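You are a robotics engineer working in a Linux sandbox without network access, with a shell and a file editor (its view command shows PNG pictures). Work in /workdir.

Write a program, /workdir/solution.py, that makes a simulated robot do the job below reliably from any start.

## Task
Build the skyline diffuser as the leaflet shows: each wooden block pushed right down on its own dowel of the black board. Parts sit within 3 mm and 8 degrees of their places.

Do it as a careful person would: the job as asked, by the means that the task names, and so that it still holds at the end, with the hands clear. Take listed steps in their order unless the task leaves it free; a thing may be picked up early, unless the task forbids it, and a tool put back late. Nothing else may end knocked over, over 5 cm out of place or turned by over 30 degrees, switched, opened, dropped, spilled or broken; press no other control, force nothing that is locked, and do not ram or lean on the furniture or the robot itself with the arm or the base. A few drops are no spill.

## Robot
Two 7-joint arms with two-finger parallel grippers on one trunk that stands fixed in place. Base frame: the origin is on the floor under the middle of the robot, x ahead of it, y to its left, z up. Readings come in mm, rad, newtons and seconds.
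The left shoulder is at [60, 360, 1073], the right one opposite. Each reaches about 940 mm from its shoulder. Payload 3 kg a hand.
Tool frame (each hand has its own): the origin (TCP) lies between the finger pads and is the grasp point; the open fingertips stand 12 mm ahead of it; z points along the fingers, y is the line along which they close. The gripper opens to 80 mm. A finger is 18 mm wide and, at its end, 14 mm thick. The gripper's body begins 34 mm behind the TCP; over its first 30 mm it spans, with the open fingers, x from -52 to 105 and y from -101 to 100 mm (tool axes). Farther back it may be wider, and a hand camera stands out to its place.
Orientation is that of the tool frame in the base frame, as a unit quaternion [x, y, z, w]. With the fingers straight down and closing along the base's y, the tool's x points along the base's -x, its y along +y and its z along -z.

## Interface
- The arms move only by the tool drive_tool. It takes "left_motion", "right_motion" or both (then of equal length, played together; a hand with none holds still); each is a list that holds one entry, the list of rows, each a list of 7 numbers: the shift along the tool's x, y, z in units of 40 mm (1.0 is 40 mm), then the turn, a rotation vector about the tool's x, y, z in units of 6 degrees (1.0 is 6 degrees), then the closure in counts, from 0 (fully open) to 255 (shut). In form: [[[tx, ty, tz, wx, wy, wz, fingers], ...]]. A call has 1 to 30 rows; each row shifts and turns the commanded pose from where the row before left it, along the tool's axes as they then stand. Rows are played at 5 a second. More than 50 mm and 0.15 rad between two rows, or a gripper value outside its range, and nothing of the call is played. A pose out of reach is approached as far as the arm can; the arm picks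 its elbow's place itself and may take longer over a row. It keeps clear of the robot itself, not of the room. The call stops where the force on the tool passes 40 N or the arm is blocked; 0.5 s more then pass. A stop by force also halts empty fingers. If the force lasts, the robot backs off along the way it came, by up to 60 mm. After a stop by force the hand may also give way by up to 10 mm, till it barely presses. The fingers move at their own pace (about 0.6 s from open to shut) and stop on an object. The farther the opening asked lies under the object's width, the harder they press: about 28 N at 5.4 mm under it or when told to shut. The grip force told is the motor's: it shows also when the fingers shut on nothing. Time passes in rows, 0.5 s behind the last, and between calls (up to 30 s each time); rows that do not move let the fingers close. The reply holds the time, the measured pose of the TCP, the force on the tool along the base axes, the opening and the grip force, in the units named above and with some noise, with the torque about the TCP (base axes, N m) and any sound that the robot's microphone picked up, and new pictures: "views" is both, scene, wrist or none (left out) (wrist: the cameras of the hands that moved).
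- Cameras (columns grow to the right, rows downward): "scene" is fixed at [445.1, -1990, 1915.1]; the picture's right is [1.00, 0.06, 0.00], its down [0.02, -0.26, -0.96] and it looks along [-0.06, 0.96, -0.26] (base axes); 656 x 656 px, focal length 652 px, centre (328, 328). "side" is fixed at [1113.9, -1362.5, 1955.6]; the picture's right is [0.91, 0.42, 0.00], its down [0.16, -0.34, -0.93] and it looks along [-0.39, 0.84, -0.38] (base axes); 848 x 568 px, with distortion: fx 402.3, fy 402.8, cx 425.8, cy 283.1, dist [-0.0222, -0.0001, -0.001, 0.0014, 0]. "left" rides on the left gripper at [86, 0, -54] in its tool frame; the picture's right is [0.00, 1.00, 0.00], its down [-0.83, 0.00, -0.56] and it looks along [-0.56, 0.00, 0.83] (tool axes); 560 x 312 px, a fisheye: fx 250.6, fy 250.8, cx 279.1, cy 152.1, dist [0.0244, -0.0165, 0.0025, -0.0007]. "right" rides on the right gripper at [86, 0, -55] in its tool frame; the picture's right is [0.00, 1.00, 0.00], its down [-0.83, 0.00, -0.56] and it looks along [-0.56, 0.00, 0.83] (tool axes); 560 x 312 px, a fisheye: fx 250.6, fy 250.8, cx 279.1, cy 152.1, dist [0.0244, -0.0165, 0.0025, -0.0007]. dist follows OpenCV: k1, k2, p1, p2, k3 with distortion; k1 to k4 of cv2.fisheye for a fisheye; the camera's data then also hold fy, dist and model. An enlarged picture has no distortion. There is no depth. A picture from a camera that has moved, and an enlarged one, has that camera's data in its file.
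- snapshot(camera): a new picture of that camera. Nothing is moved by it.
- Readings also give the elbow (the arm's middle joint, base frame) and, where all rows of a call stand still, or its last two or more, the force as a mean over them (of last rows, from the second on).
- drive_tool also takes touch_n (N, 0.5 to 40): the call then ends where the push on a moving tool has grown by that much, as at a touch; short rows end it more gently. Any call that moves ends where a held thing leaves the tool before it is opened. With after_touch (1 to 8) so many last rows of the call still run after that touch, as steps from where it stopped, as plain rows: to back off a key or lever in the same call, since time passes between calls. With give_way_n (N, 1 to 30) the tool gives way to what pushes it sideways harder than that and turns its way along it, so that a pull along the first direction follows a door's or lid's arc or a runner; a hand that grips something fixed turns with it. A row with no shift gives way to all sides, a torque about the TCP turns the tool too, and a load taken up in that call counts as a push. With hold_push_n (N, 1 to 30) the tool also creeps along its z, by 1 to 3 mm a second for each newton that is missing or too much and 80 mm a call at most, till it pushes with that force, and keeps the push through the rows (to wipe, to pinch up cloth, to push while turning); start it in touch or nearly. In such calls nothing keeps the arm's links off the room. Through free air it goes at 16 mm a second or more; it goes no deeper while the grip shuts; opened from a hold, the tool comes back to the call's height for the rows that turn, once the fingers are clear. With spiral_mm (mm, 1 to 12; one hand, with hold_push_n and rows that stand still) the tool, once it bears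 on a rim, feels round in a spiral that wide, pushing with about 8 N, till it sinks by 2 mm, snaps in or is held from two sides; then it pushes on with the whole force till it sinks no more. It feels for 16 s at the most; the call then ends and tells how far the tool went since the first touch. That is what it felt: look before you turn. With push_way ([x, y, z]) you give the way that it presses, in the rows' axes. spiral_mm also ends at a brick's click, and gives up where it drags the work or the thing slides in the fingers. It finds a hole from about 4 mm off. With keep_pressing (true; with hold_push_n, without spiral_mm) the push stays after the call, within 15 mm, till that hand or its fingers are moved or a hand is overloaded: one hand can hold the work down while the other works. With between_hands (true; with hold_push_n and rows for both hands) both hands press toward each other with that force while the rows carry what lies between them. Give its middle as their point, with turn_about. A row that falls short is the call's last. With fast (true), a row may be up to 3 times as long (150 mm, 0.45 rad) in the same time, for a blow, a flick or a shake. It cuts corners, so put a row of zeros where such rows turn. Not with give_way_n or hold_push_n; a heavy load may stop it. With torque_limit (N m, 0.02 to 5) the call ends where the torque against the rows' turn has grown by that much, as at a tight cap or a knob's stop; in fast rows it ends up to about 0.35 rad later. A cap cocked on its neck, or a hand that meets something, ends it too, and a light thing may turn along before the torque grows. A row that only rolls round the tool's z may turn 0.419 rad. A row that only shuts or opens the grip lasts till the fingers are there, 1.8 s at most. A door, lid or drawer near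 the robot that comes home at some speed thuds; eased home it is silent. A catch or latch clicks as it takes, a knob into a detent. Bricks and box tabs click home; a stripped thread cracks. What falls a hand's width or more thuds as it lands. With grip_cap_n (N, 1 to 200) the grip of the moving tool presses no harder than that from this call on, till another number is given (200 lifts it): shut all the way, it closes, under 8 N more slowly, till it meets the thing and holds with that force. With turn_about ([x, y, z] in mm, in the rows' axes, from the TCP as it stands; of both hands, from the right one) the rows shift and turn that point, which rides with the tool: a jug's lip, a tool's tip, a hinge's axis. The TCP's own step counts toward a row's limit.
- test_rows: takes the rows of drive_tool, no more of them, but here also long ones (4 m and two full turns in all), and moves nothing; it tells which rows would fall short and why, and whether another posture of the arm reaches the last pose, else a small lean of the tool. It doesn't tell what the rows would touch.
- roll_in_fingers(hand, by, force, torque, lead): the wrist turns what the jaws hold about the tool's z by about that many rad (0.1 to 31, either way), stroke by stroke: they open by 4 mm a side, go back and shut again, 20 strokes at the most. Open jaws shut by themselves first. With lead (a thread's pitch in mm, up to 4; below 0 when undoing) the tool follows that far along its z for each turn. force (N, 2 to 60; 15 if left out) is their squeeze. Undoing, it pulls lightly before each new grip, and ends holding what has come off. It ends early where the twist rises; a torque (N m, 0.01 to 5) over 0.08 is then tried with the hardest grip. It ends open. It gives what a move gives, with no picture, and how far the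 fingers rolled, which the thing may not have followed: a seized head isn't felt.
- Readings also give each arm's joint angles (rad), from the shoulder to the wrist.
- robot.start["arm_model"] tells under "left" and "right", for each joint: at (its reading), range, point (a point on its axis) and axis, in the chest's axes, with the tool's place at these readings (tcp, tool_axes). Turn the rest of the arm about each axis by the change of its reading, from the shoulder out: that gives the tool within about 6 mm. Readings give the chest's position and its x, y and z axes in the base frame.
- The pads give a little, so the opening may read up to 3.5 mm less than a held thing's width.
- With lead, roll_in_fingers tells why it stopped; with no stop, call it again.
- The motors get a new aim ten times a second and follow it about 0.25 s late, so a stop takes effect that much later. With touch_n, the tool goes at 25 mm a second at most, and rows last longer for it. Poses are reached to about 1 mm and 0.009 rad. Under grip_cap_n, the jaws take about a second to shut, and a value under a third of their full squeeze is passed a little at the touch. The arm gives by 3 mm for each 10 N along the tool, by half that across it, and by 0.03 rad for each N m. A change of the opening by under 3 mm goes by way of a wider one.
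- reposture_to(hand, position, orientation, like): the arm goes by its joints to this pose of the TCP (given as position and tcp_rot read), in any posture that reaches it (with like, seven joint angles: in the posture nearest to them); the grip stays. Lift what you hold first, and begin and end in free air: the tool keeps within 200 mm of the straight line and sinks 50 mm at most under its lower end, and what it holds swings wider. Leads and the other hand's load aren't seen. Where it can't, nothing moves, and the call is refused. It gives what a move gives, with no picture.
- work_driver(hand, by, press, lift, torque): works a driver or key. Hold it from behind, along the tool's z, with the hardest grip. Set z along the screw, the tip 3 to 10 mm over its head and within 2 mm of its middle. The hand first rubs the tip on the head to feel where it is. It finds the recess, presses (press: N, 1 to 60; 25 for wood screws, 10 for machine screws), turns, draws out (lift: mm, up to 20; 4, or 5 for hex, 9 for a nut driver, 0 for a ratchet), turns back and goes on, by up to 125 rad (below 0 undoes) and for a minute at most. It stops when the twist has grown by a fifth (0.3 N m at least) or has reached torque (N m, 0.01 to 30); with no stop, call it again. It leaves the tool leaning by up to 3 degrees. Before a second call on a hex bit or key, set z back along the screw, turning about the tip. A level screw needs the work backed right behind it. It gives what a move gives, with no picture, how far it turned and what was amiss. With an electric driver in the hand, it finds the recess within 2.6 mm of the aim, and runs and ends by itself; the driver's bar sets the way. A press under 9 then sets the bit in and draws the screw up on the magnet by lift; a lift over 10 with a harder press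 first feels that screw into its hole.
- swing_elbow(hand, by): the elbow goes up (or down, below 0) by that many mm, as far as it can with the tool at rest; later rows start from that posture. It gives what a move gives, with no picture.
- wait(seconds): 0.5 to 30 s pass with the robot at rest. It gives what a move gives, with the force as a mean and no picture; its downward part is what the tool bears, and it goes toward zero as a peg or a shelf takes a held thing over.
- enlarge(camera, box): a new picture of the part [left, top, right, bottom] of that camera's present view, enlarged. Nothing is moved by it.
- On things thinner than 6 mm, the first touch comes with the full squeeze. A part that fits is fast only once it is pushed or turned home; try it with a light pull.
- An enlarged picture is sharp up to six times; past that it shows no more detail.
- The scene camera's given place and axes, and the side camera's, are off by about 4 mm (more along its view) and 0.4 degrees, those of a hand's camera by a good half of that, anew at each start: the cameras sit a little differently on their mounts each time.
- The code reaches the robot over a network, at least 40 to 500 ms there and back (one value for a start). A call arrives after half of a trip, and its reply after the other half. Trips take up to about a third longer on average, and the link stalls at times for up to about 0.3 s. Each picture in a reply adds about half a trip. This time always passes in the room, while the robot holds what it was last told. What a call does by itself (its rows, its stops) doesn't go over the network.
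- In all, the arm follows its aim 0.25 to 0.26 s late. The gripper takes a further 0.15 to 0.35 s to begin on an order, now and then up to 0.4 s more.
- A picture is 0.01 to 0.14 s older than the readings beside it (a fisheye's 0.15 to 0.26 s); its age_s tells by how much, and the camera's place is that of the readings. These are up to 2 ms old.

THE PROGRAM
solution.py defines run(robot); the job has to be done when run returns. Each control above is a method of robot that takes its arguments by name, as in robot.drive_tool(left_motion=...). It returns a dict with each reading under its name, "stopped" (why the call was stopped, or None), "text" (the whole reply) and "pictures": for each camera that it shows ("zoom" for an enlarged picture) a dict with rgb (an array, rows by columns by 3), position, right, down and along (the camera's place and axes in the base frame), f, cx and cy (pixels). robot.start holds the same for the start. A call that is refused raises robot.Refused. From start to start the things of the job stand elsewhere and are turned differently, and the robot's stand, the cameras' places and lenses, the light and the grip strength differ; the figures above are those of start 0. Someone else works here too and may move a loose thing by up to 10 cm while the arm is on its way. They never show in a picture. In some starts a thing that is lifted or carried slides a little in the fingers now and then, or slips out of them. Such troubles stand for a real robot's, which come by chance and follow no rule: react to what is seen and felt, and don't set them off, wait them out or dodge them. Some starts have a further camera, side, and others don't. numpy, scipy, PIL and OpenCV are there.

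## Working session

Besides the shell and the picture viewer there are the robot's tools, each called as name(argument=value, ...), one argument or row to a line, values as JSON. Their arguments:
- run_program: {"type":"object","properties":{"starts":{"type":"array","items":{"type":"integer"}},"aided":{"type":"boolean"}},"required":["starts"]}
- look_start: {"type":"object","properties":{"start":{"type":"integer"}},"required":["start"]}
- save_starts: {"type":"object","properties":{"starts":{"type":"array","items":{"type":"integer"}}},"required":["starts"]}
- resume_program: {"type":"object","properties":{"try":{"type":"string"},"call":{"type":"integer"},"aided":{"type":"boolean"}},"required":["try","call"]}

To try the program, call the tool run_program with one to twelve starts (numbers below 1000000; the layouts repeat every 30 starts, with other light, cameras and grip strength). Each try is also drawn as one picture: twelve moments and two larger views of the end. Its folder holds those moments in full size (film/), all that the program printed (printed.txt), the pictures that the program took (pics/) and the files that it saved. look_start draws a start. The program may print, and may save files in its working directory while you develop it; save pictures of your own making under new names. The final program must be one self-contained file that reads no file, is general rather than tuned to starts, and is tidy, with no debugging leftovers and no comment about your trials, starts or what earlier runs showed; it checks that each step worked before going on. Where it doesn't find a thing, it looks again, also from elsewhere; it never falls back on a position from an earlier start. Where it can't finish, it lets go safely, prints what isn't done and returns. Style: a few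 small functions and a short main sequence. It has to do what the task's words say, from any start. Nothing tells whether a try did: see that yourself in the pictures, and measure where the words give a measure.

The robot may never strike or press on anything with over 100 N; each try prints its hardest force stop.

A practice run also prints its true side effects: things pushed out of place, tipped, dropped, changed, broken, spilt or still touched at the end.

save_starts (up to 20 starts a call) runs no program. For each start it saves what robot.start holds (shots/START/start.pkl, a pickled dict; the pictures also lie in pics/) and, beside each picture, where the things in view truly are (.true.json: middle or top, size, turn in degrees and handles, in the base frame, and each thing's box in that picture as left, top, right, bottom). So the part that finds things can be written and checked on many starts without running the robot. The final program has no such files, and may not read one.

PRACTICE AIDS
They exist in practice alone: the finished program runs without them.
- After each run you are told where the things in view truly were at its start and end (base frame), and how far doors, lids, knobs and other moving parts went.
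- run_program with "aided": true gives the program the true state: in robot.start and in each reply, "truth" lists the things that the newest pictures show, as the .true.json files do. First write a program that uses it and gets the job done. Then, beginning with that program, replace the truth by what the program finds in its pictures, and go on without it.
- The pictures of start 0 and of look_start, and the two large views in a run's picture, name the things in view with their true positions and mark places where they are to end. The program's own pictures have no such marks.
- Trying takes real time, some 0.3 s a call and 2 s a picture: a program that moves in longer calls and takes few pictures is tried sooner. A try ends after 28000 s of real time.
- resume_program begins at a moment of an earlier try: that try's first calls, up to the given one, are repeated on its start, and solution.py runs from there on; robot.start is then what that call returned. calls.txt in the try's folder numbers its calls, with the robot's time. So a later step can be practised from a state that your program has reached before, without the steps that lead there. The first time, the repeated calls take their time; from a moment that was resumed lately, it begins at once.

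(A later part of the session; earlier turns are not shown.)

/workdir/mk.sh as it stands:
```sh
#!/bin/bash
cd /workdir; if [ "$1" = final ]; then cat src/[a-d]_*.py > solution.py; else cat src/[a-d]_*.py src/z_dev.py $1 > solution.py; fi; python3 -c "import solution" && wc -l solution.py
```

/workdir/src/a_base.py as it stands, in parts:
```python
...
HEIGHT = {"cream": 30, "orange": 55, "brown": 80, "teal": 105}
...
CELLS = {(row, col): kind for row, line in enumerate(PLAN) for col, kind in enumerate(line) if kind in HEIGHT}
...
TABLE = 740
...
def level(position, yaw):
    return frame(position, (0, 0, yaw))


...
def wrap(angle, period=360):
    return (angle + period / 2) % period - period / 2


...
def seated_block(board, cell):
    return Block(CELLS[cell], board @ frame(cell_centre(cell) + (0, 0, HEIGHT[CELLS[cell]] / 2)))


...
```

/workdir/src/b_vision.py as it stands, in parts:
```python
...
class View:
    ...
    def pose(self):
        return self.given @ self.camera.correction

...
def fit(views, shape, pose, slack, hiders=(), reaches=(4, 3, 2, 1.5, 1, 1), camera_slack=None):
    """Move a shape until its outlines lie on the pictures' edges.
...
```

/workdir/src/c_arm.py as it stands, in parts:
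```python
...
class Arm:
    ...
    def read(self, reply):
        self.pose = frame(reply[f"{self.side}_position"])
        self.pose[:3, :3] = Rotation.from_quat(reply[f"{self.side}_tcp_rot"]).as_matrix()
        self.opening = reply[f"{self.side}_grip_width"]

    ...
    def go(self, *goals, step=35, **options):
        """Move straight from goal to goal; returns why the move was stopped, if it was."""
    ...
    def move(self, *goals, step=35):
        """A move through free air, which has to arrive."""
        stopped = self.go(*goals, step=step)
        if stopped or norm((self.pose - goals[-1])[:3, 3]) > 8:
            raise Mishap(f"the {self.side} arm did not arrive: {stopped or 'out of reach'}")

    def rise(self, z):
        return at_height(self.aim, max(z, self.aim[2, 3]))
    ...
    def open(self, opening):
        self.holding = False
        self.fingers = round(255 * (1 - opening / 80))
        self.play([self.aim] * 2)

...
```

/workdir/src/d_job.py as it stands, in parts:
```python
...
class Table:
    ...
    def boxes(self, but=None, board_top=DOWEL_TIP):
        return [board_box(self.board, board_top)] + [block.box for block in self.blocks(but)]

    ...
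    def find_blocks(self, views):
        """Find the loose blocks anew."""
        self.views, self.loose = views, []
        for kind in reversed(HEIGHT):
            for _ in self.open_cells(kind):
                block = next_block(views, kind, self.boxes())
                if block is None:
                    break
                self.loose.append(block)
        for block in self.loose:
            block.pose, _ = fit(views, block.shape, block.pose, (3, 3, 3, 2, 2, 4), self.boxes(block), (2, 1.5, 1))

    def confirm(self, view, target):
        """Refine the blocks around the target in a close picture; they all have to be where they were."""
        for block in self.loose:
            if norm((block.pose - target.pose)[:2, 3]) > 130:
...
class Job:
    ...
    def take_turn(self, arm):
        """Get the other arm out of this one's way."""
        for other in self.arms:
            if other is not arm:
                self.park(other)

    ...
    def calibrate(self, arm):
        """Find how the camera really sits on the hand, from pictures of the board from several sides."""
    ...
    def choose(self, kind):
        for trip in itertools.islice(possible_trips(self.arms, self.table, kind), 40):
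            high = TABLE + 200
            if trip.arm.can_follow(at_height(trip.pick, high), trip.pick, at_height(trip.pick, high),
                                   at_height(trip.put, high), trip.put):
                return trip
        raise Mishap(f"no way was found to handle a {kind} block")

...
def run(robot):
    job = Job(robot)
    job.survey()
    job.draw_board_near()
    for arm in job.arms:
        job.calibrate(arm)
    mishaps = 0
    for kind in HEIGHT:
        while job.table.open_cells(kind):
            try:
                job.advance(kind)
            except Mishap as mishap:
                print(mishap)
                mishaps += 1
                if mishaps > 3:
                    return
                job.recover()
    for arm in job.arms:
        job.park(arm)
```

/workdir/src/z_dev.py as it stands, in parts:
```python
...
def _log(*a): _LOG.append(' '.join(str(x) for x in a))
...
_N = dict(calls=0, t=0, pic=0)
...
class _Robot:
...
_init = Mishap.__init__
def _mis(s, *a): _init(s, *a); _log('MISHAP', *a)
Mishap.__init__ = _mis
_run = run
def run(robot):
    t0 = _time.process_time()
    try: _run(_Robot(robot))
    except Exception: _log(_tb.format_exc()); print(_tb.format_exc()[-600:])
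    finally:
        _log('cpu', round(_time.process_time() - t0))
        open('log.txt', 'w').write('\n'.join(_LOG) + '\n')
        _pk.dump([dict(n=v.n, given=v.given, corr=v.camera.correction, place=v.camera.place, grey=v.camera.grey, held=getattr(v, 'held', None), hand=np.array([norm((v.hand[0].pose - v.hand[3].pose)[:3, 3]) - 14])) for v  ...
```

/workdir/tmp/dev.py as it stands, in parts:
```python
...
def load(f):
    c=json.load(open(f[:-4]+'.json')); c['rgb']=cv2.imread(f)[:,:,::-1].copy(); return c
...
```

```bash
cd /workdir; sed -n 19,115p runs/009_start0/log.txt | cut -c1-200; sed -n 95,101p runs/009_start0/calls.txt | cut -c1-600
```

```text
   c17 52.2 r [734.9, -488.8, 1069.4] F[0.4, 0.6, 0.8] w33.9 g0.1   
   c18 57.2 r [692.5, -23.7, 799.7] F[0.2, 0.1, -0.2] w33.9 g0.1   
   c19 60.0 r [695.9, -22.3, 777.2] F[0.1, 0.2, 0.9] w33.7 g0.6 {'touch_n': 4} STOP stopped in row 9 (right hand): touch; the commanded pose now l 
   c20 61.4 r [695.8, -22.1, 778.8] F[-0.1, -0.7, -0.4] w33.9 g0.0   
   c21 63.3 r [695.3, -21.9, 778.8] F[-2.6, 0.9, 0.2] w16.5 g28.1   
   c22 66.7 r [573.6, -24.2, 780.9] F[10.1, -1.7, 1.1] w16.5 g27.9   
   c23 68.9 r [573.6, -24.3, 780.8] F[0.1, 0.6, 1.5] w33.6 g0.1   
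   c24 70.8 r [568.5, -22.3, 899.7] F[-0.8, -0.6, 0.5] w33.6 g0.0   
   c25 74.8 r [500.6, -381.0, 1037.5] F[-0.6, -0.4, 0.3] w33.6 g0.0   
   c26 76.1 l [500.6, 379.4, 1042.7] F[0.7, 0.4, 0.5] w80.0 g0.1   
   c27 80.1 l [656.6, -10.3, 899.7] F[0.6, 0.3, -0.1] w80.0 g0.1   
   c28 look #6 l
   c29 84.5 l [596.6, -28.4, 890.7] F[0.2, -0.2, -0.3] w80.0 g0.1   
   c30 look #7 l
   c31 88.2 l [676.3, -31.4, 930.1] F[-0.5, 0.6, -1.0] w80.0 g0.0   
   c32 look #8 l
   c33 92.6 l [652.8, -44.3, 900.1] F[-0.3, 0.5, 0.5] w80.0 g0.0   
   c34 look #9 l
  board [666.2 -30.3 740. ] y-3.0 t0.0 share 0.93 moved [ 1.  -1.9]
CALIB left [-0.2 -1.3  2.1] [0.12, -0.01, 0.02]
   c35 98.3 l [500.0, 379.8, 1042.3] F[0.2, -0.7, -0.2] w80.0 g0.0   
   c36 100.3 r [500.7, -380.4, 1037.3] F[0.2, 0.1, -0.7] w79.7 g0.0   
   c37 104.2 r [657.5, -47.7, 900.1] F[-0.9, 0.2, 0.3] w79.7 g0.1   
   c38 look #10 r
   c39 108.8 r [595.5, -30.6, 892.2] F[0.0, 0.1, -0.1] w79.7 g0.0   
   c40 look #11 r
   c41 112.6 r [674.2, -27.2, 928.9] F[-0.3, -0.5, 0.0] w79.7 g0.1   
   c42 look #12 r
   c43 117.0 r [652.5, -15.5, 899.7] F[-0.3, -0.4, 0.6] w79.7 g0.0   
   c44 look #13 r
  board [665.3 -30.1 740. ] y-2.9 t0.0 share 0.95 moved [-0.9  0.2]
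CALIB right [0.5 1.6 2.1] [0.31, 0.14, -0.23]
   c45 test left hand would fall short: row 9, 10, 11, 12 (row 9: the arm would meet the other arm; short by 34.0 mm and 0.017 rad; no clear posture reaches the last pose from here; it does with the t
   c46 test left hand would fall short: row 9, 10, 11, 12 (row 9: the arm would meet the other arm; short by 12.0 mm and 0.0 rad; no clear posture reaches the last pose from here; it does with the too
   c47 test left hand would fall short: row 9, 10, 11, 12 (row 9: the arm would meet the other arm; short by 12.0 mm and 0.0 rad; no clear posture reaches the last pose from here; it does with the too
   c48 test left hand would fall short: row 9, 10, 11, 12 (row 9: the arm would meet the other arm; short by 47.0 mm and 0.017 rad; no clear posture reaches the last pose from here; it does with the t
TRIP right cream [ 785.1 -374.2  762.4] y10.2 t0.6 -> (0, 3) cost 34 pick [ 785.  -374.1  775.4] y-169.8 t0.6 put [724.3 -95.5 793. ] y177.1 t0.0
   c50 124.8 r [652.7, -15.7, 899.7] F[-0.8, -0.4, -0.4] w49.5 g0.0   
   c51 128.5 r [785.2, -373.4, 896.9] F[0.5, 0.0, -0.3] w49.5 g0.1   
   c52 look #14 r
  close [ 785.  -373.2  762.3] y9.7 t0.6
   c53 131.4 r [785.2, -372.0, 819.0] F[0.0, -0.4, 1.0] w49.5 g0.1   
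   c54 134.4 r [786.3, -373.8, 775.6] F[0.5, 0.2, -0.1] w49.5 g0.1 {'touch_n': 6}  
   c55 136.2 r [786.4, -373.9, 775.7] F[-0.2, -0.9, 2.4] w39.6 g27.1   
   c56 138.5 r [785.8, -372.4, 902.1] F[-0.2, 0.7, -0.5] w39.6 g27.8   
   c57 142.8 r [639.3, -28.6, 899.0] F[-0.1, -0.3, -0.8] w39.6 g27.9   
   c58 look #15 r
  held [-1.   0.1 15.5] change [-2.3  0.1  2.1] [-0.3  1.4 -0.1] share 1.00 world [640.1 -28.9 884.5] y-3.0 t1.3
  board [665.2 -30.2 740. ] y-2.9 t0.0 share 0.99 moved [-0.1 -0.1]
   c59 146.2 r [722.5, -94.0, 826.6] F[0.1, 0.4, -0.4] w39.6 g28.2   
   c60 147.6 r [722.5, -95.1, 815.6] F[-0.2, -0.4, 0.7] w39.6 g28.0   
   c61 150.0 r [723.9, -95.8, 796.3] F[-1.0, 0.8, -0.7] w39.6 g28.2 {'touch_n': 8} STOP stopped in row 7 (right hand): touch; the commanded pose now l 
   c62 152.1 r [724.3, -95.7, 795.5] F[-5.0, -2.6, 16.0] w39.6 g27.8 {'hold_push_n': 15}  
   c63 look #16 r
  held [-1.   0.1 15.2] change [-0.   0.  -0.3] [0.1 2.6 0.1] share 1.00 world [725.5 -95.9 780.8] y-2.8 t2.0
   c64 155.1 r [724.3, -95.7, 795.5] F[0.6, -0.6, 0.1] w44.4 g0.3   
   c65 156.9 r [724.7, -95.3, 889.7] F[0.1, -0.7, -0.6] w44.4 g0.0   
   c66 test left hand would fall short: row 10, 11, 12 (row 10: the arm would meet the other arm; short by 39.0 mm and 0.017 rad; no clear posture reaches the last pose from here; it does with the too
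   c67 test left hand would fall short: row 10, 11, 12 (row 10: the arm would meet the other arm; short by 90.0 mm and 0.035 rad; no clear posture reaches the last pose from here; it does with the too
   c68 test left hand would fall short: row 10, 11, 12 (row 10: the arm would meet the other arm; short by 90.0 mm and 0.035 rad; no clear posture reaches the last pose from here; it does with the too
   c69 test left hand would fall short: row 10, 11, 12 (row 10: the arm would meet the other arm; short by 51.0 mm and 0.017 rad; another posture of the arm reaches the last pose)
TRIP left cream [775.4 136.6 763.6] y90.1 t0.4 -> None cost 31 pick [775.3 136.7 773.6] y-179.8 t10.1 put [610. 225. 765.] y180.0 t10.0
   c71 166.9 r [498.6, -379.9, 1040.0] F[0.2, 0.5, 1.0] w44.4 g0.1   
   c72 168.6 l [500.2, 378.9, 1042.3] F[-0.3, -0.4, -0.5] w49.8 g0.1   
   c73 173.2 l [774.1, 138.2, 898.0] F[0.4, 0.3, 0.5] w49.8 g0.0   
   c74 look #17 l
  close [776.  136.  763.6] y90.1 t0.4
   c75 175.9 l [777.0, 135.1, 818.5] F[-0.1, -0.7, -0.1] w49.8 g0.0   
   c76 179.0 l [777.3, 135.2, 773.8] F[0.1, 0.0, 0.5] w49.8 g0.0 {'touch_n': 6}  
   c77 181.5 l [777.3, 135.2, 774.1] F[-0.1, 0.7, 0.1] w39.5 g28.2   
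   c78 183.7 l [776.9, 135.7, 898.5] F[-0.4, -0.3, 0.3] w39.5 g28.2   
   c79 187.0 l [610.9, 223.4, 780.1] F[-0.7, 0.0, -0.4] w39.5 g27.9   
   c80 189.2 l [609.8, 224.2, 769.0] F[-0.1, 0.6, -0.6] w39.5 g28.3 {'touch_n': 4} STOP stopped in row 6 (left hand): touch; the commanded pose now li 
   c81 190.9 l [609.8, 224.2, 769.0] F[-0.6, -0.5, 0.0] w49.8 g0.0   
   c82 192.8 l [609.7, 223.8, 897.9] F[-0.7, 0.6, -0.2] w49.8 g0.1   
TRIP left cream [608.5 224.2 758.5] y90.0 t0.1 -> (2, 1) cost 12 pick [608.5 224.2 771.5] y180.0 t0.1 put [645.5  -8.4 793. ] y177.1 t0.0
   c84 196.5 l [609.7, 223.7, 898.0] F[-0.4, -0.3, 0.8] w49.8 g0.0   
   c85 198.4 l [608.4, 224.4, 898.3] F[0.2, 0.3, 0.6] w49.8 g0.0   
   c86 look #18 l
  close [609.5 223.8 758.5] y90.1 t0.1
   c87 201.1 l [608.3, 224.6, 814.8] F[0.3, 1.0, 0.3] w49.8 g0.1   
   c88 204.1 l [609.5, 224.7, 773.3] F[0.3, 1.2, 0.0] w49.8 g0.0 {'touch_n': 6}  
   c89 206.0 l [610.5, 225.1, 773.3] F[0.6, 0.5, -0.1] w39.2 g27.7   
   c90 208.3 l [609.1, 225.8, 902.0] F[0.2, 0.8, 0.0] w39.2 g28.0   
   c91 211.7 l [641.4, -29.9, 902.9] F[-0.1, 0.1, 0.0] w39.2 g27.7   
   c92 look #19 l
  held [ 3.8 -0.1 18.1] change [ 2.8 -0.1  3.3] [-0.2  0.   0.3] share 1.00 world [637.3 -29.5 884.2] y86.8 t0.5
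  board [665.9 -30.3 740. ] y-3.0 t0.0 share 1.00 moved [ 0.7 -0. ]
   c93 214.5 l [648.9, -9.1, 828.3] F[0.1, 0.1, 0.4] w39.2 g28.0   
   c94 215.8 l [648.8, -9.0, 817.4] F[0.7, -0.5, -1.2] w39.2 g28.4   
   c95 218.4 l [650.5, -8.7, 798.2] F[0.0, 1.1, -0.3] w39.2 g27.3 {'touch_n': 8} STOP stopped in row 8 (left hand): touch; the commanded pose now li 
   c96 220.4 l [650.8, -8.8, 798.1] F[-5.8, 3.7, 15.3] w39.2 g28.9 {'hold_push_n': 15}  
   c97 look #20 l
  held [ 3.9 -0.  18. ] change [ 0.1  0.1 -0.1] [ 0.1 -0.2 -0.3] share 0.99 world [646.7  -8.6 780.1] y87.2 t0.7
   c98 223.6 l [650.7, -8.8, 798.1] F[-0.1, 0.3, 0.7] w45.1 g0.0   
   c99 225.4 l [650.3, -7.6, 889.5] F[-0.3, 0.1, 0.1] w45.1 g0.1   
MISHAP the left arm did not arrive: out of reach
95 218.4 s drive_tool
96 220.4 s drive_tool
97 220.8 s enlarge
98 223.6 s drive_tool
99 225.4 s drive_tool
100 227.0 s drive_tool
101 228.4 s drive_tool
```

```bash
cd /workdir; ls runs/009_start0 | grep -v '^v[0-9]' ; ls runs/009_start0/film | head -20; ls runs/009_start0/pics | head -6; cat runs/009_start0/printed.txt; du -sh runs; df -h /workdir | tail -1
```

```text
calls.txt
film
film.png
log.txt
pics
printed.txt
solution.py
views.pkl
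00_0s.png
01_30s.png
02_67s.png
03_99s.png
04_129s.png
05_167s.png
06_201s.png
07_255s.png
08_325s.png
09_420s.png
10_495s.png
11_580s.png
000_left.json
000_left.png
000_right.json
000_right.png
000_scene.json
000_scene.png
the left arm did not arrive: out of reach
the left arm did not arrive: out of reach
the right arm did not arrive: out of reach
the left arm did not arrive: out of reach
81M	runs
/dev/vda        252G  1.7G   80G   2% /
```

```bash
cd /workdir; python3 - <<'E'
import json,glob
for n in (0,8):
    f=glob.glob(f'shots/{n}/pics/*scene*.true.json')[0]
    d=json.load(open(f))
    things=d if isinstance(d,list) else d.get('things',d)
    print(type(d), len(things))
    for t in (things if isinstance(things,list) else things.items()):
        s=json.dumps(t)
        if n==0 and ('cream' in s or 'block' not in s) or n==8 and 'board' in s: print(s[:330])
E
```

```text
<class 'dict'> 16
{"name": "dowel board", "centre": [787.0, -28.0, 760.0], "size": [200.0, 200.0, 41.0], "yaw": -93.0, "tilt": 0, "foot_top_z": [740.0, 781.0], "box": [433, 493, 500, 535]}
{"name": "cream block", "centre": [773.0, 137.0, 760.0], "size": [40.0, 40.0, 30.0], "yaw": -90.0, "tilt": 0, "foot_top_z": [745.0, 775.0], "box": [448, 482, 461, 495]}
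{"name": "cream block", "centre": [762.0, -231.0, 760.0], "size": [40.0, 40.0, 30.0], "yaw": -80.0, "tilt": 0, "foot_top_z": [745.0, 775.0], "box": [458, 540, 474, 557]}
{"name": "cream block", "centre": [773.0, 281.0, 760.0], "size": [40.0, 40.0, 30.0], "yaw": -90.0, "tilt": 0, "foot_top_z": [745.0, 775.0], "box": [443, 463, 455, 475]}
{"name": "cream block", "centre": [786.0, -373.0, 760.0], "size": [40.0, 40.0, 30.0], "yaw": -80.0, "tilt": 0, "foot_top_z": [745.0, 775.0], "box": [473, 569, 491, 587]}
<class 'dict'> 16
{"name": "dowel board", "centre": [839.0, 4.0, 760.0], "size": [200.0, 200.0, 41.0], "yaw": -5.0, "tilt": 0, "foot_top_z": [740.0, 781.0], "box": [477, 478, 551, 519]}
```

```bash
cd /workdir; python3 - <<'E'
import re
def sub(f,a,b):
    s=open(f).read(); assert s.count(a)==1,(f,a,s.count(a)); open(f,'w').write(s.replace(a,b))
sub('src/c_arm.py','''        stopped = self.go(*goals, step=step)
        if stopped or norm((self.pose - goals[-1])[:3, 3]) > 8:
''','''        stopped = self.go(*goals, step=step)
        if not stopped and norm((self.pose - goals[-1])[:3, 3]) > 5:
            stopped = self.go(goals[-1], step=step)
        if stopped or norm((self.pose - goals[-1])[:3, 3]) > 8:
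''')
sub('src/d_job.py','''            high = TABLE + 200
''','''            high = TABLE + 200
            self.take_turn(trip.arm)
''')
sub('src/d_job.py','''                self.loose.append(block)
        for block in self.loose:
            block.pose, _ = fit(views, block.shape, block.pose, (3, 3, 3, 2, 2, 4), self.boxes(block), (2, 1.5, 1))
''','''                self.loose.append(block)
        self.refine()

    def refine(self):
        for block in self.loose:
            block.pose, _ = fit(self.views, block.shape, block.pose, (3, 3, 3, 2, 2, 4), self.boxes(block))
''')
sub('src/d_job.py','''        job.calibrate(arm)
''','''        job.calibrate(arm)
    job.table.refine()
''')
sub('src/d_job.py','mishaps > 3','mishaps > 4')
sub('src/z_dev.py','''def _mis(s, *a): _init(s, *a); _log('MISHAP', *a)
''','''def _truth(tag):
    r = _N.get('robot')
    if r is None or 'truth' not in r.start: return None
    th = r.snapshot(camera='scene')['truth']; _N['calls'] += 1
    th = th if isinstance(th, list) else list(th.values())
    bd = [t for t in th if 'board' in t['name']]
    if bd: _N['bd'] = bd[0]
    bd = _N['bd']; B = level((*bd['centre'][:2], TABLE), bd['yaw'] + 90); ok = set(); rest = []; worst = 0
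    for t in th:
        k = t['name'].split()[0]
        if k not in HEIGHT: continue
        d, c = min((norm(seated_block(B, c).pose[:3, 3] - t['centre']), c) for c in CELLS if CELLS[c] == k)
        if d < 3 and t['tilt'] < 6 and abs(wrap(t['yaw'] - bd['yaw'], 90)) < 6: ok.add(c); worst = max(worst, d)
        else: rest.append(f"{k} {[int(x) for x in t['centre']]} y{t['yaw']:.0f} t{t['tilt']:.0f}")
    _log(tag, 'TRUE board', bd['centre'][:2], bd['yaw'] + 90, 'seated', len(ok), 'worst %.1f' % worst, '; '.join(rest))
    return len(ok), round(worst, 1)
def _mis(s, *a): _init(s, *a); _log('MISHAP', *a); _truth(' ')
''')
sub('src/z_dev.py','''    try: _run(_Robot(robot))
''','''    _N['robot'] = robot; _truth('START')
    try: _run(_Robot(robot))
''')
sub('src/z_dev.py','''        _log('cpu', round(_time.process_time() - t0))
''','''        _log('cpu', round(_time.process_time() - t0)); print('END', _truth('END'))
''')
E
./mk.sh
```

```text
1079 solution.py
```

run_program(
  starts=[0,8,15,2],
  aided=true,
)

```text
start 0: the program ran to its end; ended at 1046 s after 414 calls; force stops 0; side effects: none; picture: runs/010_start0/film.png
truly, at the start (base frame, mm): dowel board middle [787.0, -28.0, 760.0], turned -93.0 degrees; cream block middle [773.0, 137.0, 760.0], turned -90.0 degrees; cream block middle [762.0, -231.0, 760.0], turned -80.0 degrees; cream block middle [773.0, 281.0, 760.0], turned -90.0 degrees; cream block middle [786.0, -373.0, 760.0], turned -80.0 degrees; orange block middle [774.0, -302.0, 772.0], turned -80.0 degrees; orange block middle [773.0, 209.0, 772.0], turned -90.0 degrees; orange block middle [798.0, -444.0, 772.0], turned -80.0 degrees; brown block middle [773.0, 353.0, 785.0], turned -90.0 degrees; brown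 block middle [847.0, 137.0, 785.0], turned -90.0 degrees; brown block middle [834.0, -219.0, 785.0], turned -80.0 degrees; brown block middle [847.0, 281.0, 785.0], turned -90.0 degrees; teal block middle [859.0, -360.0, 797.0], turned -80.0 degrees; teal block middle [847.0, -289.0, 797.0], turned -80.0 degrees; teal block middle [847.0, 209.0, 797.0], turned -90.0 degrees; teal block middle [871.0, -431.0, 797.0], turned -80.0 degrees
truly, at the end (base frame, mm): dowel board middle [666.0, -30.0, 760.0], turned -93.0 degrees; cream block middle [646.0, -8.0, 780.0], turned -93.0 degrees; cream block middle [602.0, -47.0, 780.0], turned -93.0 degrees; cream block middle [690.0, 31.0, 780.0], turned 177.0 degrees; cream block middle [725.0, -95.0, 780.0], turned -93.0 degrees; orange block middle [727.0, -54.0, 792.0], turned -3.0 degrees; orange block middle [687.0, -10.0, 792.0], turned -3.0 degrees; orange block middle [642.0, -91.0, 792.0], turned -93.0 degrees; brown block middle [648.0, 33.0, 805.0], turned -93.0 degrees; brown block middle [685.0, -51.0, 805.0], turned -93.0 degrees; brown block middle [600.0, -89.0, 805.0], turned 177.0 degrees; brown block middle [850.0, 505.0, 780.0], turned 0.0 degrees; teal block middle [859.0, -360.0, 797.0], turned -80.0 degrees; teal block middle [847.0, -289.0, 797.0], turned -80.0 degrees; teal block middle [847.0, 209.0, 797.0], turned -90.0 degrees; teal block middle [871.0, -431.0, 797.0], turned -80.0 degrees
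no way was found to handle a cream block
no way was found to handle a cream block
the block was not gripped
no way was found to handle a brown block
a brown block would not go on its dowel
END (10, np.float64(1.0))

start 8: the program ran to its end; ended at 1158 s after 558 calls; force stops 0; side effects: none; picture: runs/010_start8/film.png
truly, at the start (base frame, mm): dowel board middle [839.0, 4.0, 760.0], turned -5.0 degrees; cream block middle [773.0, 207.0, 760.0], turned -89.0 degrees; cream block middle [773.0, -167.0, 760.0], turned -90.0 degrees; cream block middle [771.0, 351.0, 760.0], turned -89.0 degrees; cream block middle [773.0, -311.0, 760.0], turned -90.0 degrees; orange block middle [773.0, -239.0, 772.0], turned -90.0 degrees; orange block middle [772.0, 279.0, 772.0], turned -89.0 degrees; orange block middle [773.0, -383.0, 772.0], turned -90.0 degrees; brown block middle [665.0, 408.0, 780.0], turned 173.0 degrees; brown block middle [847.0, 208.0, 785.0], turned -89.0 degrees; brown block middle [847.0, -167.0, 785.0], turned -90.0 degrees; brown block middle [845.0, 352.0, 785.0], turned -89.0 degrees; teal block middle [847.0, -311.0, 797.0], turned -90.0 degrees; teal block middle [847.0, -239.0, 797.0], turned -90.0 degrees; teal block middle [846.0, 280.0, 797.0], turned -89.0 degrees; teal block middle [847.0, -383.0, 797.0], turned -90.0 degrees
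truly, at the end (base frame, mm): dowel board middle [668.0, 8.0, 760.0], turned -4.0 degrees; cream block middle [734.0, 66.0, 780.0], turned -4.0 degrees; cream block middle [646.0, -11.0, 780.0], turned -94.0 degrees; cream block middle [607.0, 33.0, 780.0], turned -94.0 degrees; cream block middle [684.0, -55.0, 780.0], turned -95.0 degrees; orange block middle [649.0, 31.0, 792.0], turned -94.0 degrees; orange block middle [693.0, 69.0, 792.0], turned -94.0 degrees; orange block middle [728.0, -17.0, 792.0], turned -94.0 degrees; brown block middle [690.0, 28.0, 805.0], turned 176.0 degrees; brown block middle [604.0, -8.0, 805.0], turned -94.0 degrees; brown block middle [725.0, -58.0, 805.0], turned -95.0 degrees; brown block middle [652.0, 72.0, 805.0], turned 177.0 degrees; teal block middle [687.0, -14.0, 817.0], turned -5.0 degrees; teal block middle [731.0, 25.0, 817.0], turned -94.0 degrees; teal block middle [610.0, 75.0, 817.0], turned -94.0 degrees; teal block middle [642.0, -52.0, 817.0], turned -94.0 degrees
the block was not gripped
a cream block would not go on its dowel
a brown block was not found
a brown block would not go on its dowel
END (15, np.float64(1.3))

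start 15: the program ran to its end; ended at 88 s after 45 calls; force stops 0; side effects: none; picture: runs/010_start15/film.png
truly, at the start (base frame, mm): dowel board middle [781.0, 119.0, 760.0], turned -85.0 degrees; cream block middle [773.0, 287.0, 760.0], turned -90.0 degrees; cream block middle [773.0, -67.0, 760.0], turned -90.0 degrees; cream block middle [773.0, 431.0, 760.0], turned -90.0 degrees; cream block middle [773.0, -211.0, 760.0], turned -90.0 degrees; orange block middle [773.0, -139.0, 772.0], turned -90.0 degrees; orange block middle [773.0, 359.0, 772.0], turned -90.0 degrees; orange block middle [773.0, -283.0, 772.0], turned -90.0 degrees; brown block middle [773.0, 503.0, 785.0], turned -90.0 degrees; brown block middle [847.0, 287.0, 785.0], turned -90.0 degrees; brown block middle [847.0, -67.0, 785.0], turned -90.0 degrees; brown block middle [846.0, 453.0, 785.0], turned -158.0 degrees; teal block middle [847.0, -211.0, 797.0], turned -90.0 degrees; teal block middle [847.0, -139.0, 797.0], turned -90.0 degrees; teal block middle [847.0, 359.0, 797.0], turned -90.0 degrees; teal block middle [847.0, -283.0, 797.0], turned -90.0 degrees
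truly, at the end (base frame, mm): dowel board middle [665.0, 120.0, 760.0], turned -85.0 degrees; cream block middle [773.0, 287.0, 760.0], turned -90.0 degrees; cream block middle [773.0, -67.0, 760.0], turned -90.0 degrees; cream block middle [773.0, 431.0, 760.0], turned -90.0 degrees; cream block middle [773.0, -211.0, 760.0], turned -90.0 degrees; orange block middle [773.0, -139.0, 772.0], turned -90.0 degrees; orange block middle [773.0, 359.0, 772.0], turned -90.0 degrees; orange block middle [773.0, -283.0, 772.0], turned -90.0 degrees; brown block middle [773.0, 503.0, 785.0], turned -90.0 degrees; brown block middle [847.0, 287.0, 785.0], turned -90.0 degrees; brown block middle [847.0, -67.0, 785.0], turned -90.0 degrees; brown block middle [846.0, 453.0, 785.0], turned -158.0 degrees; teal block middle [847.0, -211.0, 797.0], turned -90.0 degrees; teal block middle [847.0, -139.0, 797.0], turned -90.0 degrees; teal block middle [847.0, 359.0, 797.0], turned -90.0 degrees; teal block middle [847.0, -283.0, 797.0], turned -90.0 degrees
 call last):
  File "solution.py", line 1074, in run
    try: _run(_Robot(robot))
         ~~~~^^^^^^^^^^^^^^^
  File "solution.py", line 984, in run
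    job.calibrate(arm)
    ~~~~~~~~~~~~~^^^^^
  File "solution.py", line 1012, in g
    r = f(*a, **k); after(r, *a, **k); return r
  File "solution.py", line 844, in calibrate
    arm.move(arm.rise(TABLE + 160), stand)
    ~~~~~~~~^^^^^^^^^^^^^^^^^^^^^^^^^^^^^^
  File "solution.py", line 555, in move
    raise Mishap(f"the {self.side} arm did not arrive: {stopped or 'out of reach'}")
<run_path>.Mishap: the right arm did not arrive: out of reach

END (0, 0)

start 2: the program ran to its end; ended at 894 s after 435 calls; force stops 1, the hardest at 40 N; side effects: none; picture: runs/010_start2/film.png
truly, at the start (base frame, mm): dowel board middle [769.0, 58.0, 760.0], turned -96.0 degrees; cream block middle [771.0, 240.0, 760.0], turned -93.0 degrees; cream block middle [773.0, -117.0, 760.0], turned -90.0 degrees; cream block middle [778.0, 384.0, 760.0], turned -93.0 degrees; cream block middle [773.0, -261.0, 760.0], turned -90.0 degrees; orange block middle [773.0, -189.0, 772.0], turned -90.0 degrees; orange block middle [774.0, 312.0, 772.0], turned -93.0 degrees; orange block middle [773.0, -333.0, 772.0], turned -90.0 degrees; brown block middle [782.0, 456.0, 785.0], turned -93.0 degrees; brown block middle [845.0, 237.0, 785.0], turned -93.0 degrees; brown block middle [847.0, -117.0, 785.0], turned -90.0 degrees; brown block middle [852.0, 380.0, 785.0], turned -93.0 degrees; teal block middle [847.0, -261.0, 797.0], turned -90.0 degrees; teal block middle [847.0, -189.0, 797.0], turned -90.0 degrees; teal block middle [848.0, 308.0, 797.0], turned -93.0 degrees; teal block middle [847.0, -333.0, 797.0], turned -90.0 degrees
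truly, at the end (base frame, mm): dowel board middle [665.0, 62.0, 760.0], turned -96.0 degrees; cream block middle [646.0, 84.0, 780.0], turned -95.0 degrees; cream block middle [601.0, 47.0, 780.0], turned -95.0 degrees; cream block middle [691.0, 122.0, 780.0], turned -95.0 degrees; cream block middle [721.0, -6.0, 780.0], turned -96.0 degrees; orange block middle [638.0, 2.0, 792.0], turned -95.0 degrees; orange block middle [687.0, 80.0, 792.0], turned -96.0 degrees; orange block middle [725.0, 35.0, 792.0], turned -6.0 degrees; brown block middle [650.0, 126.0, 805.0], turned -95.0 degrees; brown block middle [597.0, 6.0, 805.0], turned -5.0 degrees; brown block middle [683.0, 39.0, 805.0], turned -96.0 degrees; brown block middle [728.0, 76.0, 805.0], turned 174.0 degrees; teal block middle [642.0, 43.0, 817.0], turned -96.0 degrees; teal block middle [605.0, 88.0, 817.0], turned -6.0 degrees; teal block middle [733.0, 118.0, 817.0], turned 175.0 degrees; teal block middle [680.0, -2.0, 817.0], turned -6.0 degrees
a brown block would not go on its dowel
END (15, np.float64(1.3))
```

```bash
cd /workdir; grep -E "MISHAP|TRIP|TRUE|cpu" runs/010_start0/log.txt | cut -c1-230; echo; grep -B14 -m1 "no way" runs/010_start0/log.txt | cut -c1-330
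```

```text
START TRUE board [787.0, -28.0] -3.0 seated 0 worst 0.0 cream [773, 137, 760] y-90 t0; cream [762, -231, 760] y-80 t0; cream [773, 281, 760] y-90 t0; cream [786, -373, 760] y-80 t0; orange [774, -302, 772] y-80 t0; orange [773, 20
TRIP right cream [ 785.9 -373.   761.6] y10.5 t0.7 -> (0, 3) cost 32 pick [ 785.7 -372.9  774.6] y-169.5 t0.7 put [724.5 -95.2 793. ] y177.2 t0.0
TRIP left brown [848.  136.9 785.4] y1.1 t0.6 -> None cost 36 pick [848.2 136.6 823.3] y-179.1 t19.8 put [610. 225. 818.] y180.0 t20.0
TRIP left brown [847.9 281.  785.3] y0.6 t0.5 -> None cost 22 pick [847.7 280.9 817.3] y90.4 t19.7 put [855. 505. 812.] y180.0 t20.0
TRIP right orange [ 773.1 -302.8  773.6] y9.9 t1.6 -> None cost 4 pick [ 772.6 -302.6  793.1] y-170.0 t11.4 put [ 645. -335.  787.] y180.0 t10.0
MISHAP no way was found to handle a cream block
  TRUE board [666.0, -30.0] -3.0 seated 1 worst 0.4 cream [773, 137, 760] y-90 t0; cream [762, -231, 760] y-80 t0; cream [773, 281, 760] y-90 t0; orange [646, -334, 767] y-90 t0; orange [773, 209, 772] y-90 t0; orange [798, -444, 
TRIP right cream [ 760.8 -231.4  761. ] y9.7 t0.4 -> (3, 2) cost 17 pick [ 760.8 -231.3  774. ] y-170.2 t10.0 put [602.3 -48.  793. ] y177.2 t10.0
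TRIP left cream [774.1 280.6 760.7] y90.0 t0.3 -> (1, 0) cost 29 pick [774.1 280.6 773.7] y-90.0 t9.8 put [688.9  31.2 793. ] y177.2 t10.0
TRIP left orange [774.4 208.6 772.6] y90.1 t0.9 -> None cost 4 pick [774.1 208.8 792.1] y-179.8 t10.8 put [610. 400. 787.] y180.0 t10.0
MISHAP no way was found to handle a cream block
  TRUE board [666.0, -30.0] -3.0 seated 3 worst 0.9 cream [773, 137, 760] y-90 t0; orange [646, -334, 767] y-90 t0; orange [609, 400, 767] y-90 t0; orange [798, -444, 772] y-80 t0; brown [773, 353, 785] y-90 t0; brown [608, 224, 7
TRIP left cream [774.2 136.6 760.6] y90.1 t0.4 -> (2, 1) cost 13 pick [774.1 136.7 773.6] y-179.9 t0.4 put [645.9  -8.4 793. ] y177.1 t0.0
TRIP right orange [ 646.  -334.   768.4] y-0.4 t0.1 -> (0, 2) cost 5 pick [ 646.  -334.   787.9] y179.6 t0.1 put [727.3 -53.7 812. ] y-92.8 t0.0
TRIP right orange [ 798.4 -443.8  772.9] y10.4 t0.4 -> (2, 3) cost 7 pick [ 798.3 -443.9  792.4] y-169.7 t10.4 put [641.6 -91.3 812. ] y177.2 t10.0
TRIP left orange [609.  399.6 768.2] y0.3 t0.7 -> (1, 1) cost 7 pick [609.3 399.5 790.7] y-179.7 t0.7 put [686.7 -10.3 815. ] y177.2 t0.0
MISHAP the block was not gripped
  TRUE board [666.0, -30.0] -3.0 seated 6 worst 0.9 orange [607, 339, 767] y-91 t0; brown [773, 353, 785] y-90 t0; brown [608, 224, 780] y-90 t0; brown [834, -219, 785] y-80 t0; brown [856, 505, 780] y0 t0; teal [859, -360, 797] y
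TRIP left orange [607.6 338.1 768.2] y89.8 t0.8 -> (1, 1) cost 14 pick [607.8 337.9 790.7] y89.8 t0.8 put [687.7 -10.7 815. ] y177.2 t0.0
TRIP left brown [773.5 352.9 785.2] y-1.1 t0.4 -> (2, 0) cost 2 pick [773.3 353.  817.2] y178.9 t0.4 put [648.7  33.1 837. ] y177.2 t0.0
TRIP left brown [608.2 223.3 780.9] y89.2 t0.5 -> (1, 2) cost 8 pick [608.4 223.2 815.9] y179.2 t0.5 put [686.3 -51.6 840. ] y177.2 t0.0
TRIP right brown [ 834.  -218.4  785.5] y10.5 t0.5 -> (3, 3) cost 19 pick [ 834.  -218.7  817.5] y-79.5 t0.5 put [600.9 -89.1 837. ] y177.2 t0.0
MISHAP no way was found to handle a brown block
  TRUE board [666.0, -30.0] -3.0 seated 10 worst 1.0 brown [856, 505, 780] y0 t0; teal [859, -360, 797] y-80 t0; teal [847, -289, 797] y-80 t0; teal [847, 209, 797] y-90 t0; teal [871, -431, 797] y-80 t0
TRIP left brown [855.7 504.9 781.1] y-0.6 t0.6 -> (0, 1) cost 14 pick [855.3 504.8 816.1] y179.4 t10.6 put [729.5 -12.7 840. ] y177.3 t10.0
MISHAP a brown block would not go on its dowel
  TRUE board [666.0, -30.0] -3.0 seated 10 worst 1.0 brown [850, 505, 780] y0 t0; teal [859, -360, 797] y-80 t0; teal [847, -289, 797] y-80 t0; teal [847, 209, 797] y-90 t0; teal [871, -431, 797] y-80 t0
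cpu 303
END TRUE board [666.0, -30.0] -3.0 seated 10 worst 1.0 brown [850, 505, 780] y0 t0; teal [859, -360, 797] y-80 t0; teal [847, -289, 797] y-80 t0; teal [847, 209, 797] y-90 t0; teal [871, -431, 797] y-80 t0

   c89 279.4 l [499.5, 380.7, 1041.1] F[0.4, 0.0, 1.5] w49.6 g0.0   
TRIP right orange [ 773.1 -302.8  773.6] y9.9 t1.6 -> None cost 4 pick [ 772.6 -302.6  793.1] y-170.0 t11.4 put [ 645. -335.  787.] y180.0 t10.0
   c91 281.6 r [498.5, -381.7, 1035.9] F[-0.1, -0.1, 0.3] w50.4 g0.0   
   c92 285.8 r [772.8, -304.2, 897.0] F[-0.1, 0.5, 0.5] w50.4 g0.0   
   c93 look #19 r
  close [ 773.1 -302.5  773.6] y9.6 t1.6
   c94 288.4 r [773.4, -304.2, 838.3] F[0.2, 0.5, -0.2] w50.4 g0.1   
   c95 291.6 r [771.1, -300.7, 792.8] F[0.1, -0.1, -0.3] w50.4 g0.0 {'touch_n': 6}  
   c96 293.5 r [771.1, -300.7, 793.0] F[-0.4, 0.2, 0.2] w39.7 g27.9   
   c97 295.9 r [771.2, -301.8, 918.3] F[-0.3, 0.6, -0.2] w39.7 g27.6   
   c98 298.9 r [644.5, -333.6, 801.9] F[-0.1, -0.1, -1.8] w39.7 g28.1   
   c99 301.1 r [644.9, -333.8, 789.0] F[0.0, -0.4, -0.4] w39.7 g28.1 {'touch_n': 4} STOP stopped in row 6 (right hand): touch; the commanded pose now l 
   c100 302.6 r [644.9, -333.7, 789.0] F[0.0, 0.4, 0.0] w49.6 g0.0   
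   c101 304.6 r [646.2, -333.3, 895.3] F[0.5, 0.4, -0.1] w49.6 g0.1   
MISHAP no way was found to handle a cream block
```

```bash
cd /workdir; grep -n "test" runs/010_start0/log.txt | cut -c1-200 | head -12; echo; grep -B32 "would not go" runs/010_start0/log.txt | cut -c1-170; echo; grep -B9 "not gripped" runs/010_start0/log.txt | cut -c1-170
```

```text
   c388 988.4 l [726.3, -12.1, 922.5] F[-0.1, 0.6, -0.9] w39.9 g28.1   
   c389 994.1 l [728.2, -12.4, 840.4] F[0.0, -0.2, 0.1] w39.9 g27.9 {'touch_n': 8} STOP stopped in row 23 (left hand): touch; the commanded pose now l 
   c390 996.0 l [728.7, -12.7, 840.3] F[-6.1, 4.5, 14.0] w39.9 g27.4 {'hold_push_n': 15}  
   c391 look #77 l
  held [10.2 -1.6 31.7] change [ 5.1 -0.8 -2.7] [-0.4  2.  -0.6] share 0.63 world [725.4 -13.7 806.9] y-2.0 t2.0
   c392 1000.1 l [640.5, -29.4, 936.8] F[0.5, 0.4, -2.3] w39.9 g27.9   
   c393 1001.4 l [640.8, -29.1, 944.9] F[0.9, 0.2, 0.1] w39.9 g28.4   
   c394 look #78 l
  held [ 5.7 -0.7 34.2] change [-4.6  0.9  2.5] [ 0.3 -1.1  0.5] share 1.00 world [641.  -29.7 910.2] y-2.9 t3.5
  board [666.1 -30.  740. ] y-2.9 t0.0 share 0.94 moved [0.1 0. ]
   c395 1004.1 l [725.7, -11.5, 933.6] F[0.1, -0.1, -1.3] w39.9 g28.1   
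   c396 1005.5 l [726.7, -11.4, 922.6] F[-0.1, -0.9, -0.7] w39.9 g27.8   
   c397 1011.1 l [727.3, -11.9, 840.4] F[-0.4, 1.1, 0.1] w39.9 g28.2 {'touch_n': 8} STOP stopped in row 23 (left hand): touch; the commanded pose now l 
   c398 1013.1 l [728.4, -12.3, 840.1] F[-2.4, 2.8, 13.8] w39.9 g27.4 {'hold_push_n': 15}  
   c399 look #79 l
  held [11.4 -1.7 31.1] change [ 5.8 -1.  -3.2] [-0.4  2.2 -0.5] share 0.59 world [724.3 -13.4 806.9] y-2.2 t1.9
   c400 1017.2 l [641.1, -28.7, 936.7] F[-0.1, 0.8, -1.7] w39.9 g28.0   
   c401 1018.6 l [641.4, -28.3, 944.6] F[0.2, -0.3, -1.6] w39.9 g28.3   
   c402 look #80 l
  held [ 6.  -0.6 34. ] change [-5.4  1.   3. ] [ 0.3 -1.6  0.6] share 0.99 world [641.1 -29.1 909.7] y-2.7 t3.8
  board [666.  -29.9 740. ] y-2.8 t0.0 share 0.94 moved [-0.1  0.1]
   c403 1021.4 l [726.9, -12.1, 933.5] F[-0.2, 0.0, -0.7] w39.9 g28.3   
   c404 1022.8 l [726.9, -12.1, 921.8] F[0.4, -0.7, -1.8] w39.9 g28.0   
   c405 1028.4 l [728.0, -11.9, 840.4] F[-0.8, -1.4, 3.2] w39.9 g27.5 {'touch_n': 8}  
   c406 1030.3 l [728.2, -12.0, 840.3] F[-2.9, -0.6, 14.6] w39.9 g27.8 {'hold_push_n': 15}  
   c407 look #81 l
  held [11.1 -1.6 31.5] change [ 5.1 -1.  -2.5] [-0.5  0.3 -0.7] share 0.63 world [724.9 -13.3 806.8] y-2.0 t0.3
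   c408 1037.7 l [854.8, 506.6, 822.3] F[-0.6, -0.1, -0.2] w39.9 g27.5   
   c409 1039.1 l [855.0, 506.5, 831.8] F[-0.8, 0.2, -0.4] w39.9 g28.1   
   c410 1041.5 l [853.6, 505.1, 816.2] F[0.8, 0.9, -0.1] w39.9 g28.1 {'touch_n': 4} STOP stopped in row 7 (left hand): touch; the commanded pose now li 
   c411 1043.1 l [853.6, 505.0, 816.2] F[0.2, 0.2, 0.2] w49.7 g0.1   
   c412 1044.8 l [853.6, 503.8, 896.3] F[0.5, -0.3, 0.5] w49.7 g0.1   
MISHAP a brown block would not go on its dowel

   c248 685.7 r [502.1, -380.6, 1041.6] F[-0.4, -0.3, 0.5] w44.9 g0.1   
TRIP left orange [609.  399.6 768.2] y0.3 t0.7 -> (1, 1) cost 7 pick [609.3 399.5 790.7] y-179.7 t0.7 put [686.7 -10.3 815. ] y177.2 t0.0
   c250 687.7 l [499.5, 380.9, 1039.8] F[-0.8, 0.1, 0.1] w49.8 g0.1   
   c251 690.8 l [608.6, 400.0, 895.8] F[0.3, 0.8, 0.2] w49.8 g0.1   
   c252 look #48 l
  close [609.9 399.5 768.1] y-0.2 t0.7
   c253 693.4 l [607.9, 400.0, 836.2] F[-0.9, 0.5, 0.2] w49.8 g0.0   
   c254 696.5 l [609.9, 399.2, 789.9] F[0.2, -0.1, -0.3] w49.8 g0.0 {'touch_n': 6}  
   c255 698.7 l [609.9, 399.3, 790.0] F[-0.7, 0.6, -0.6] w0.0 g21.4   
MISHAP the block was not gripped
```

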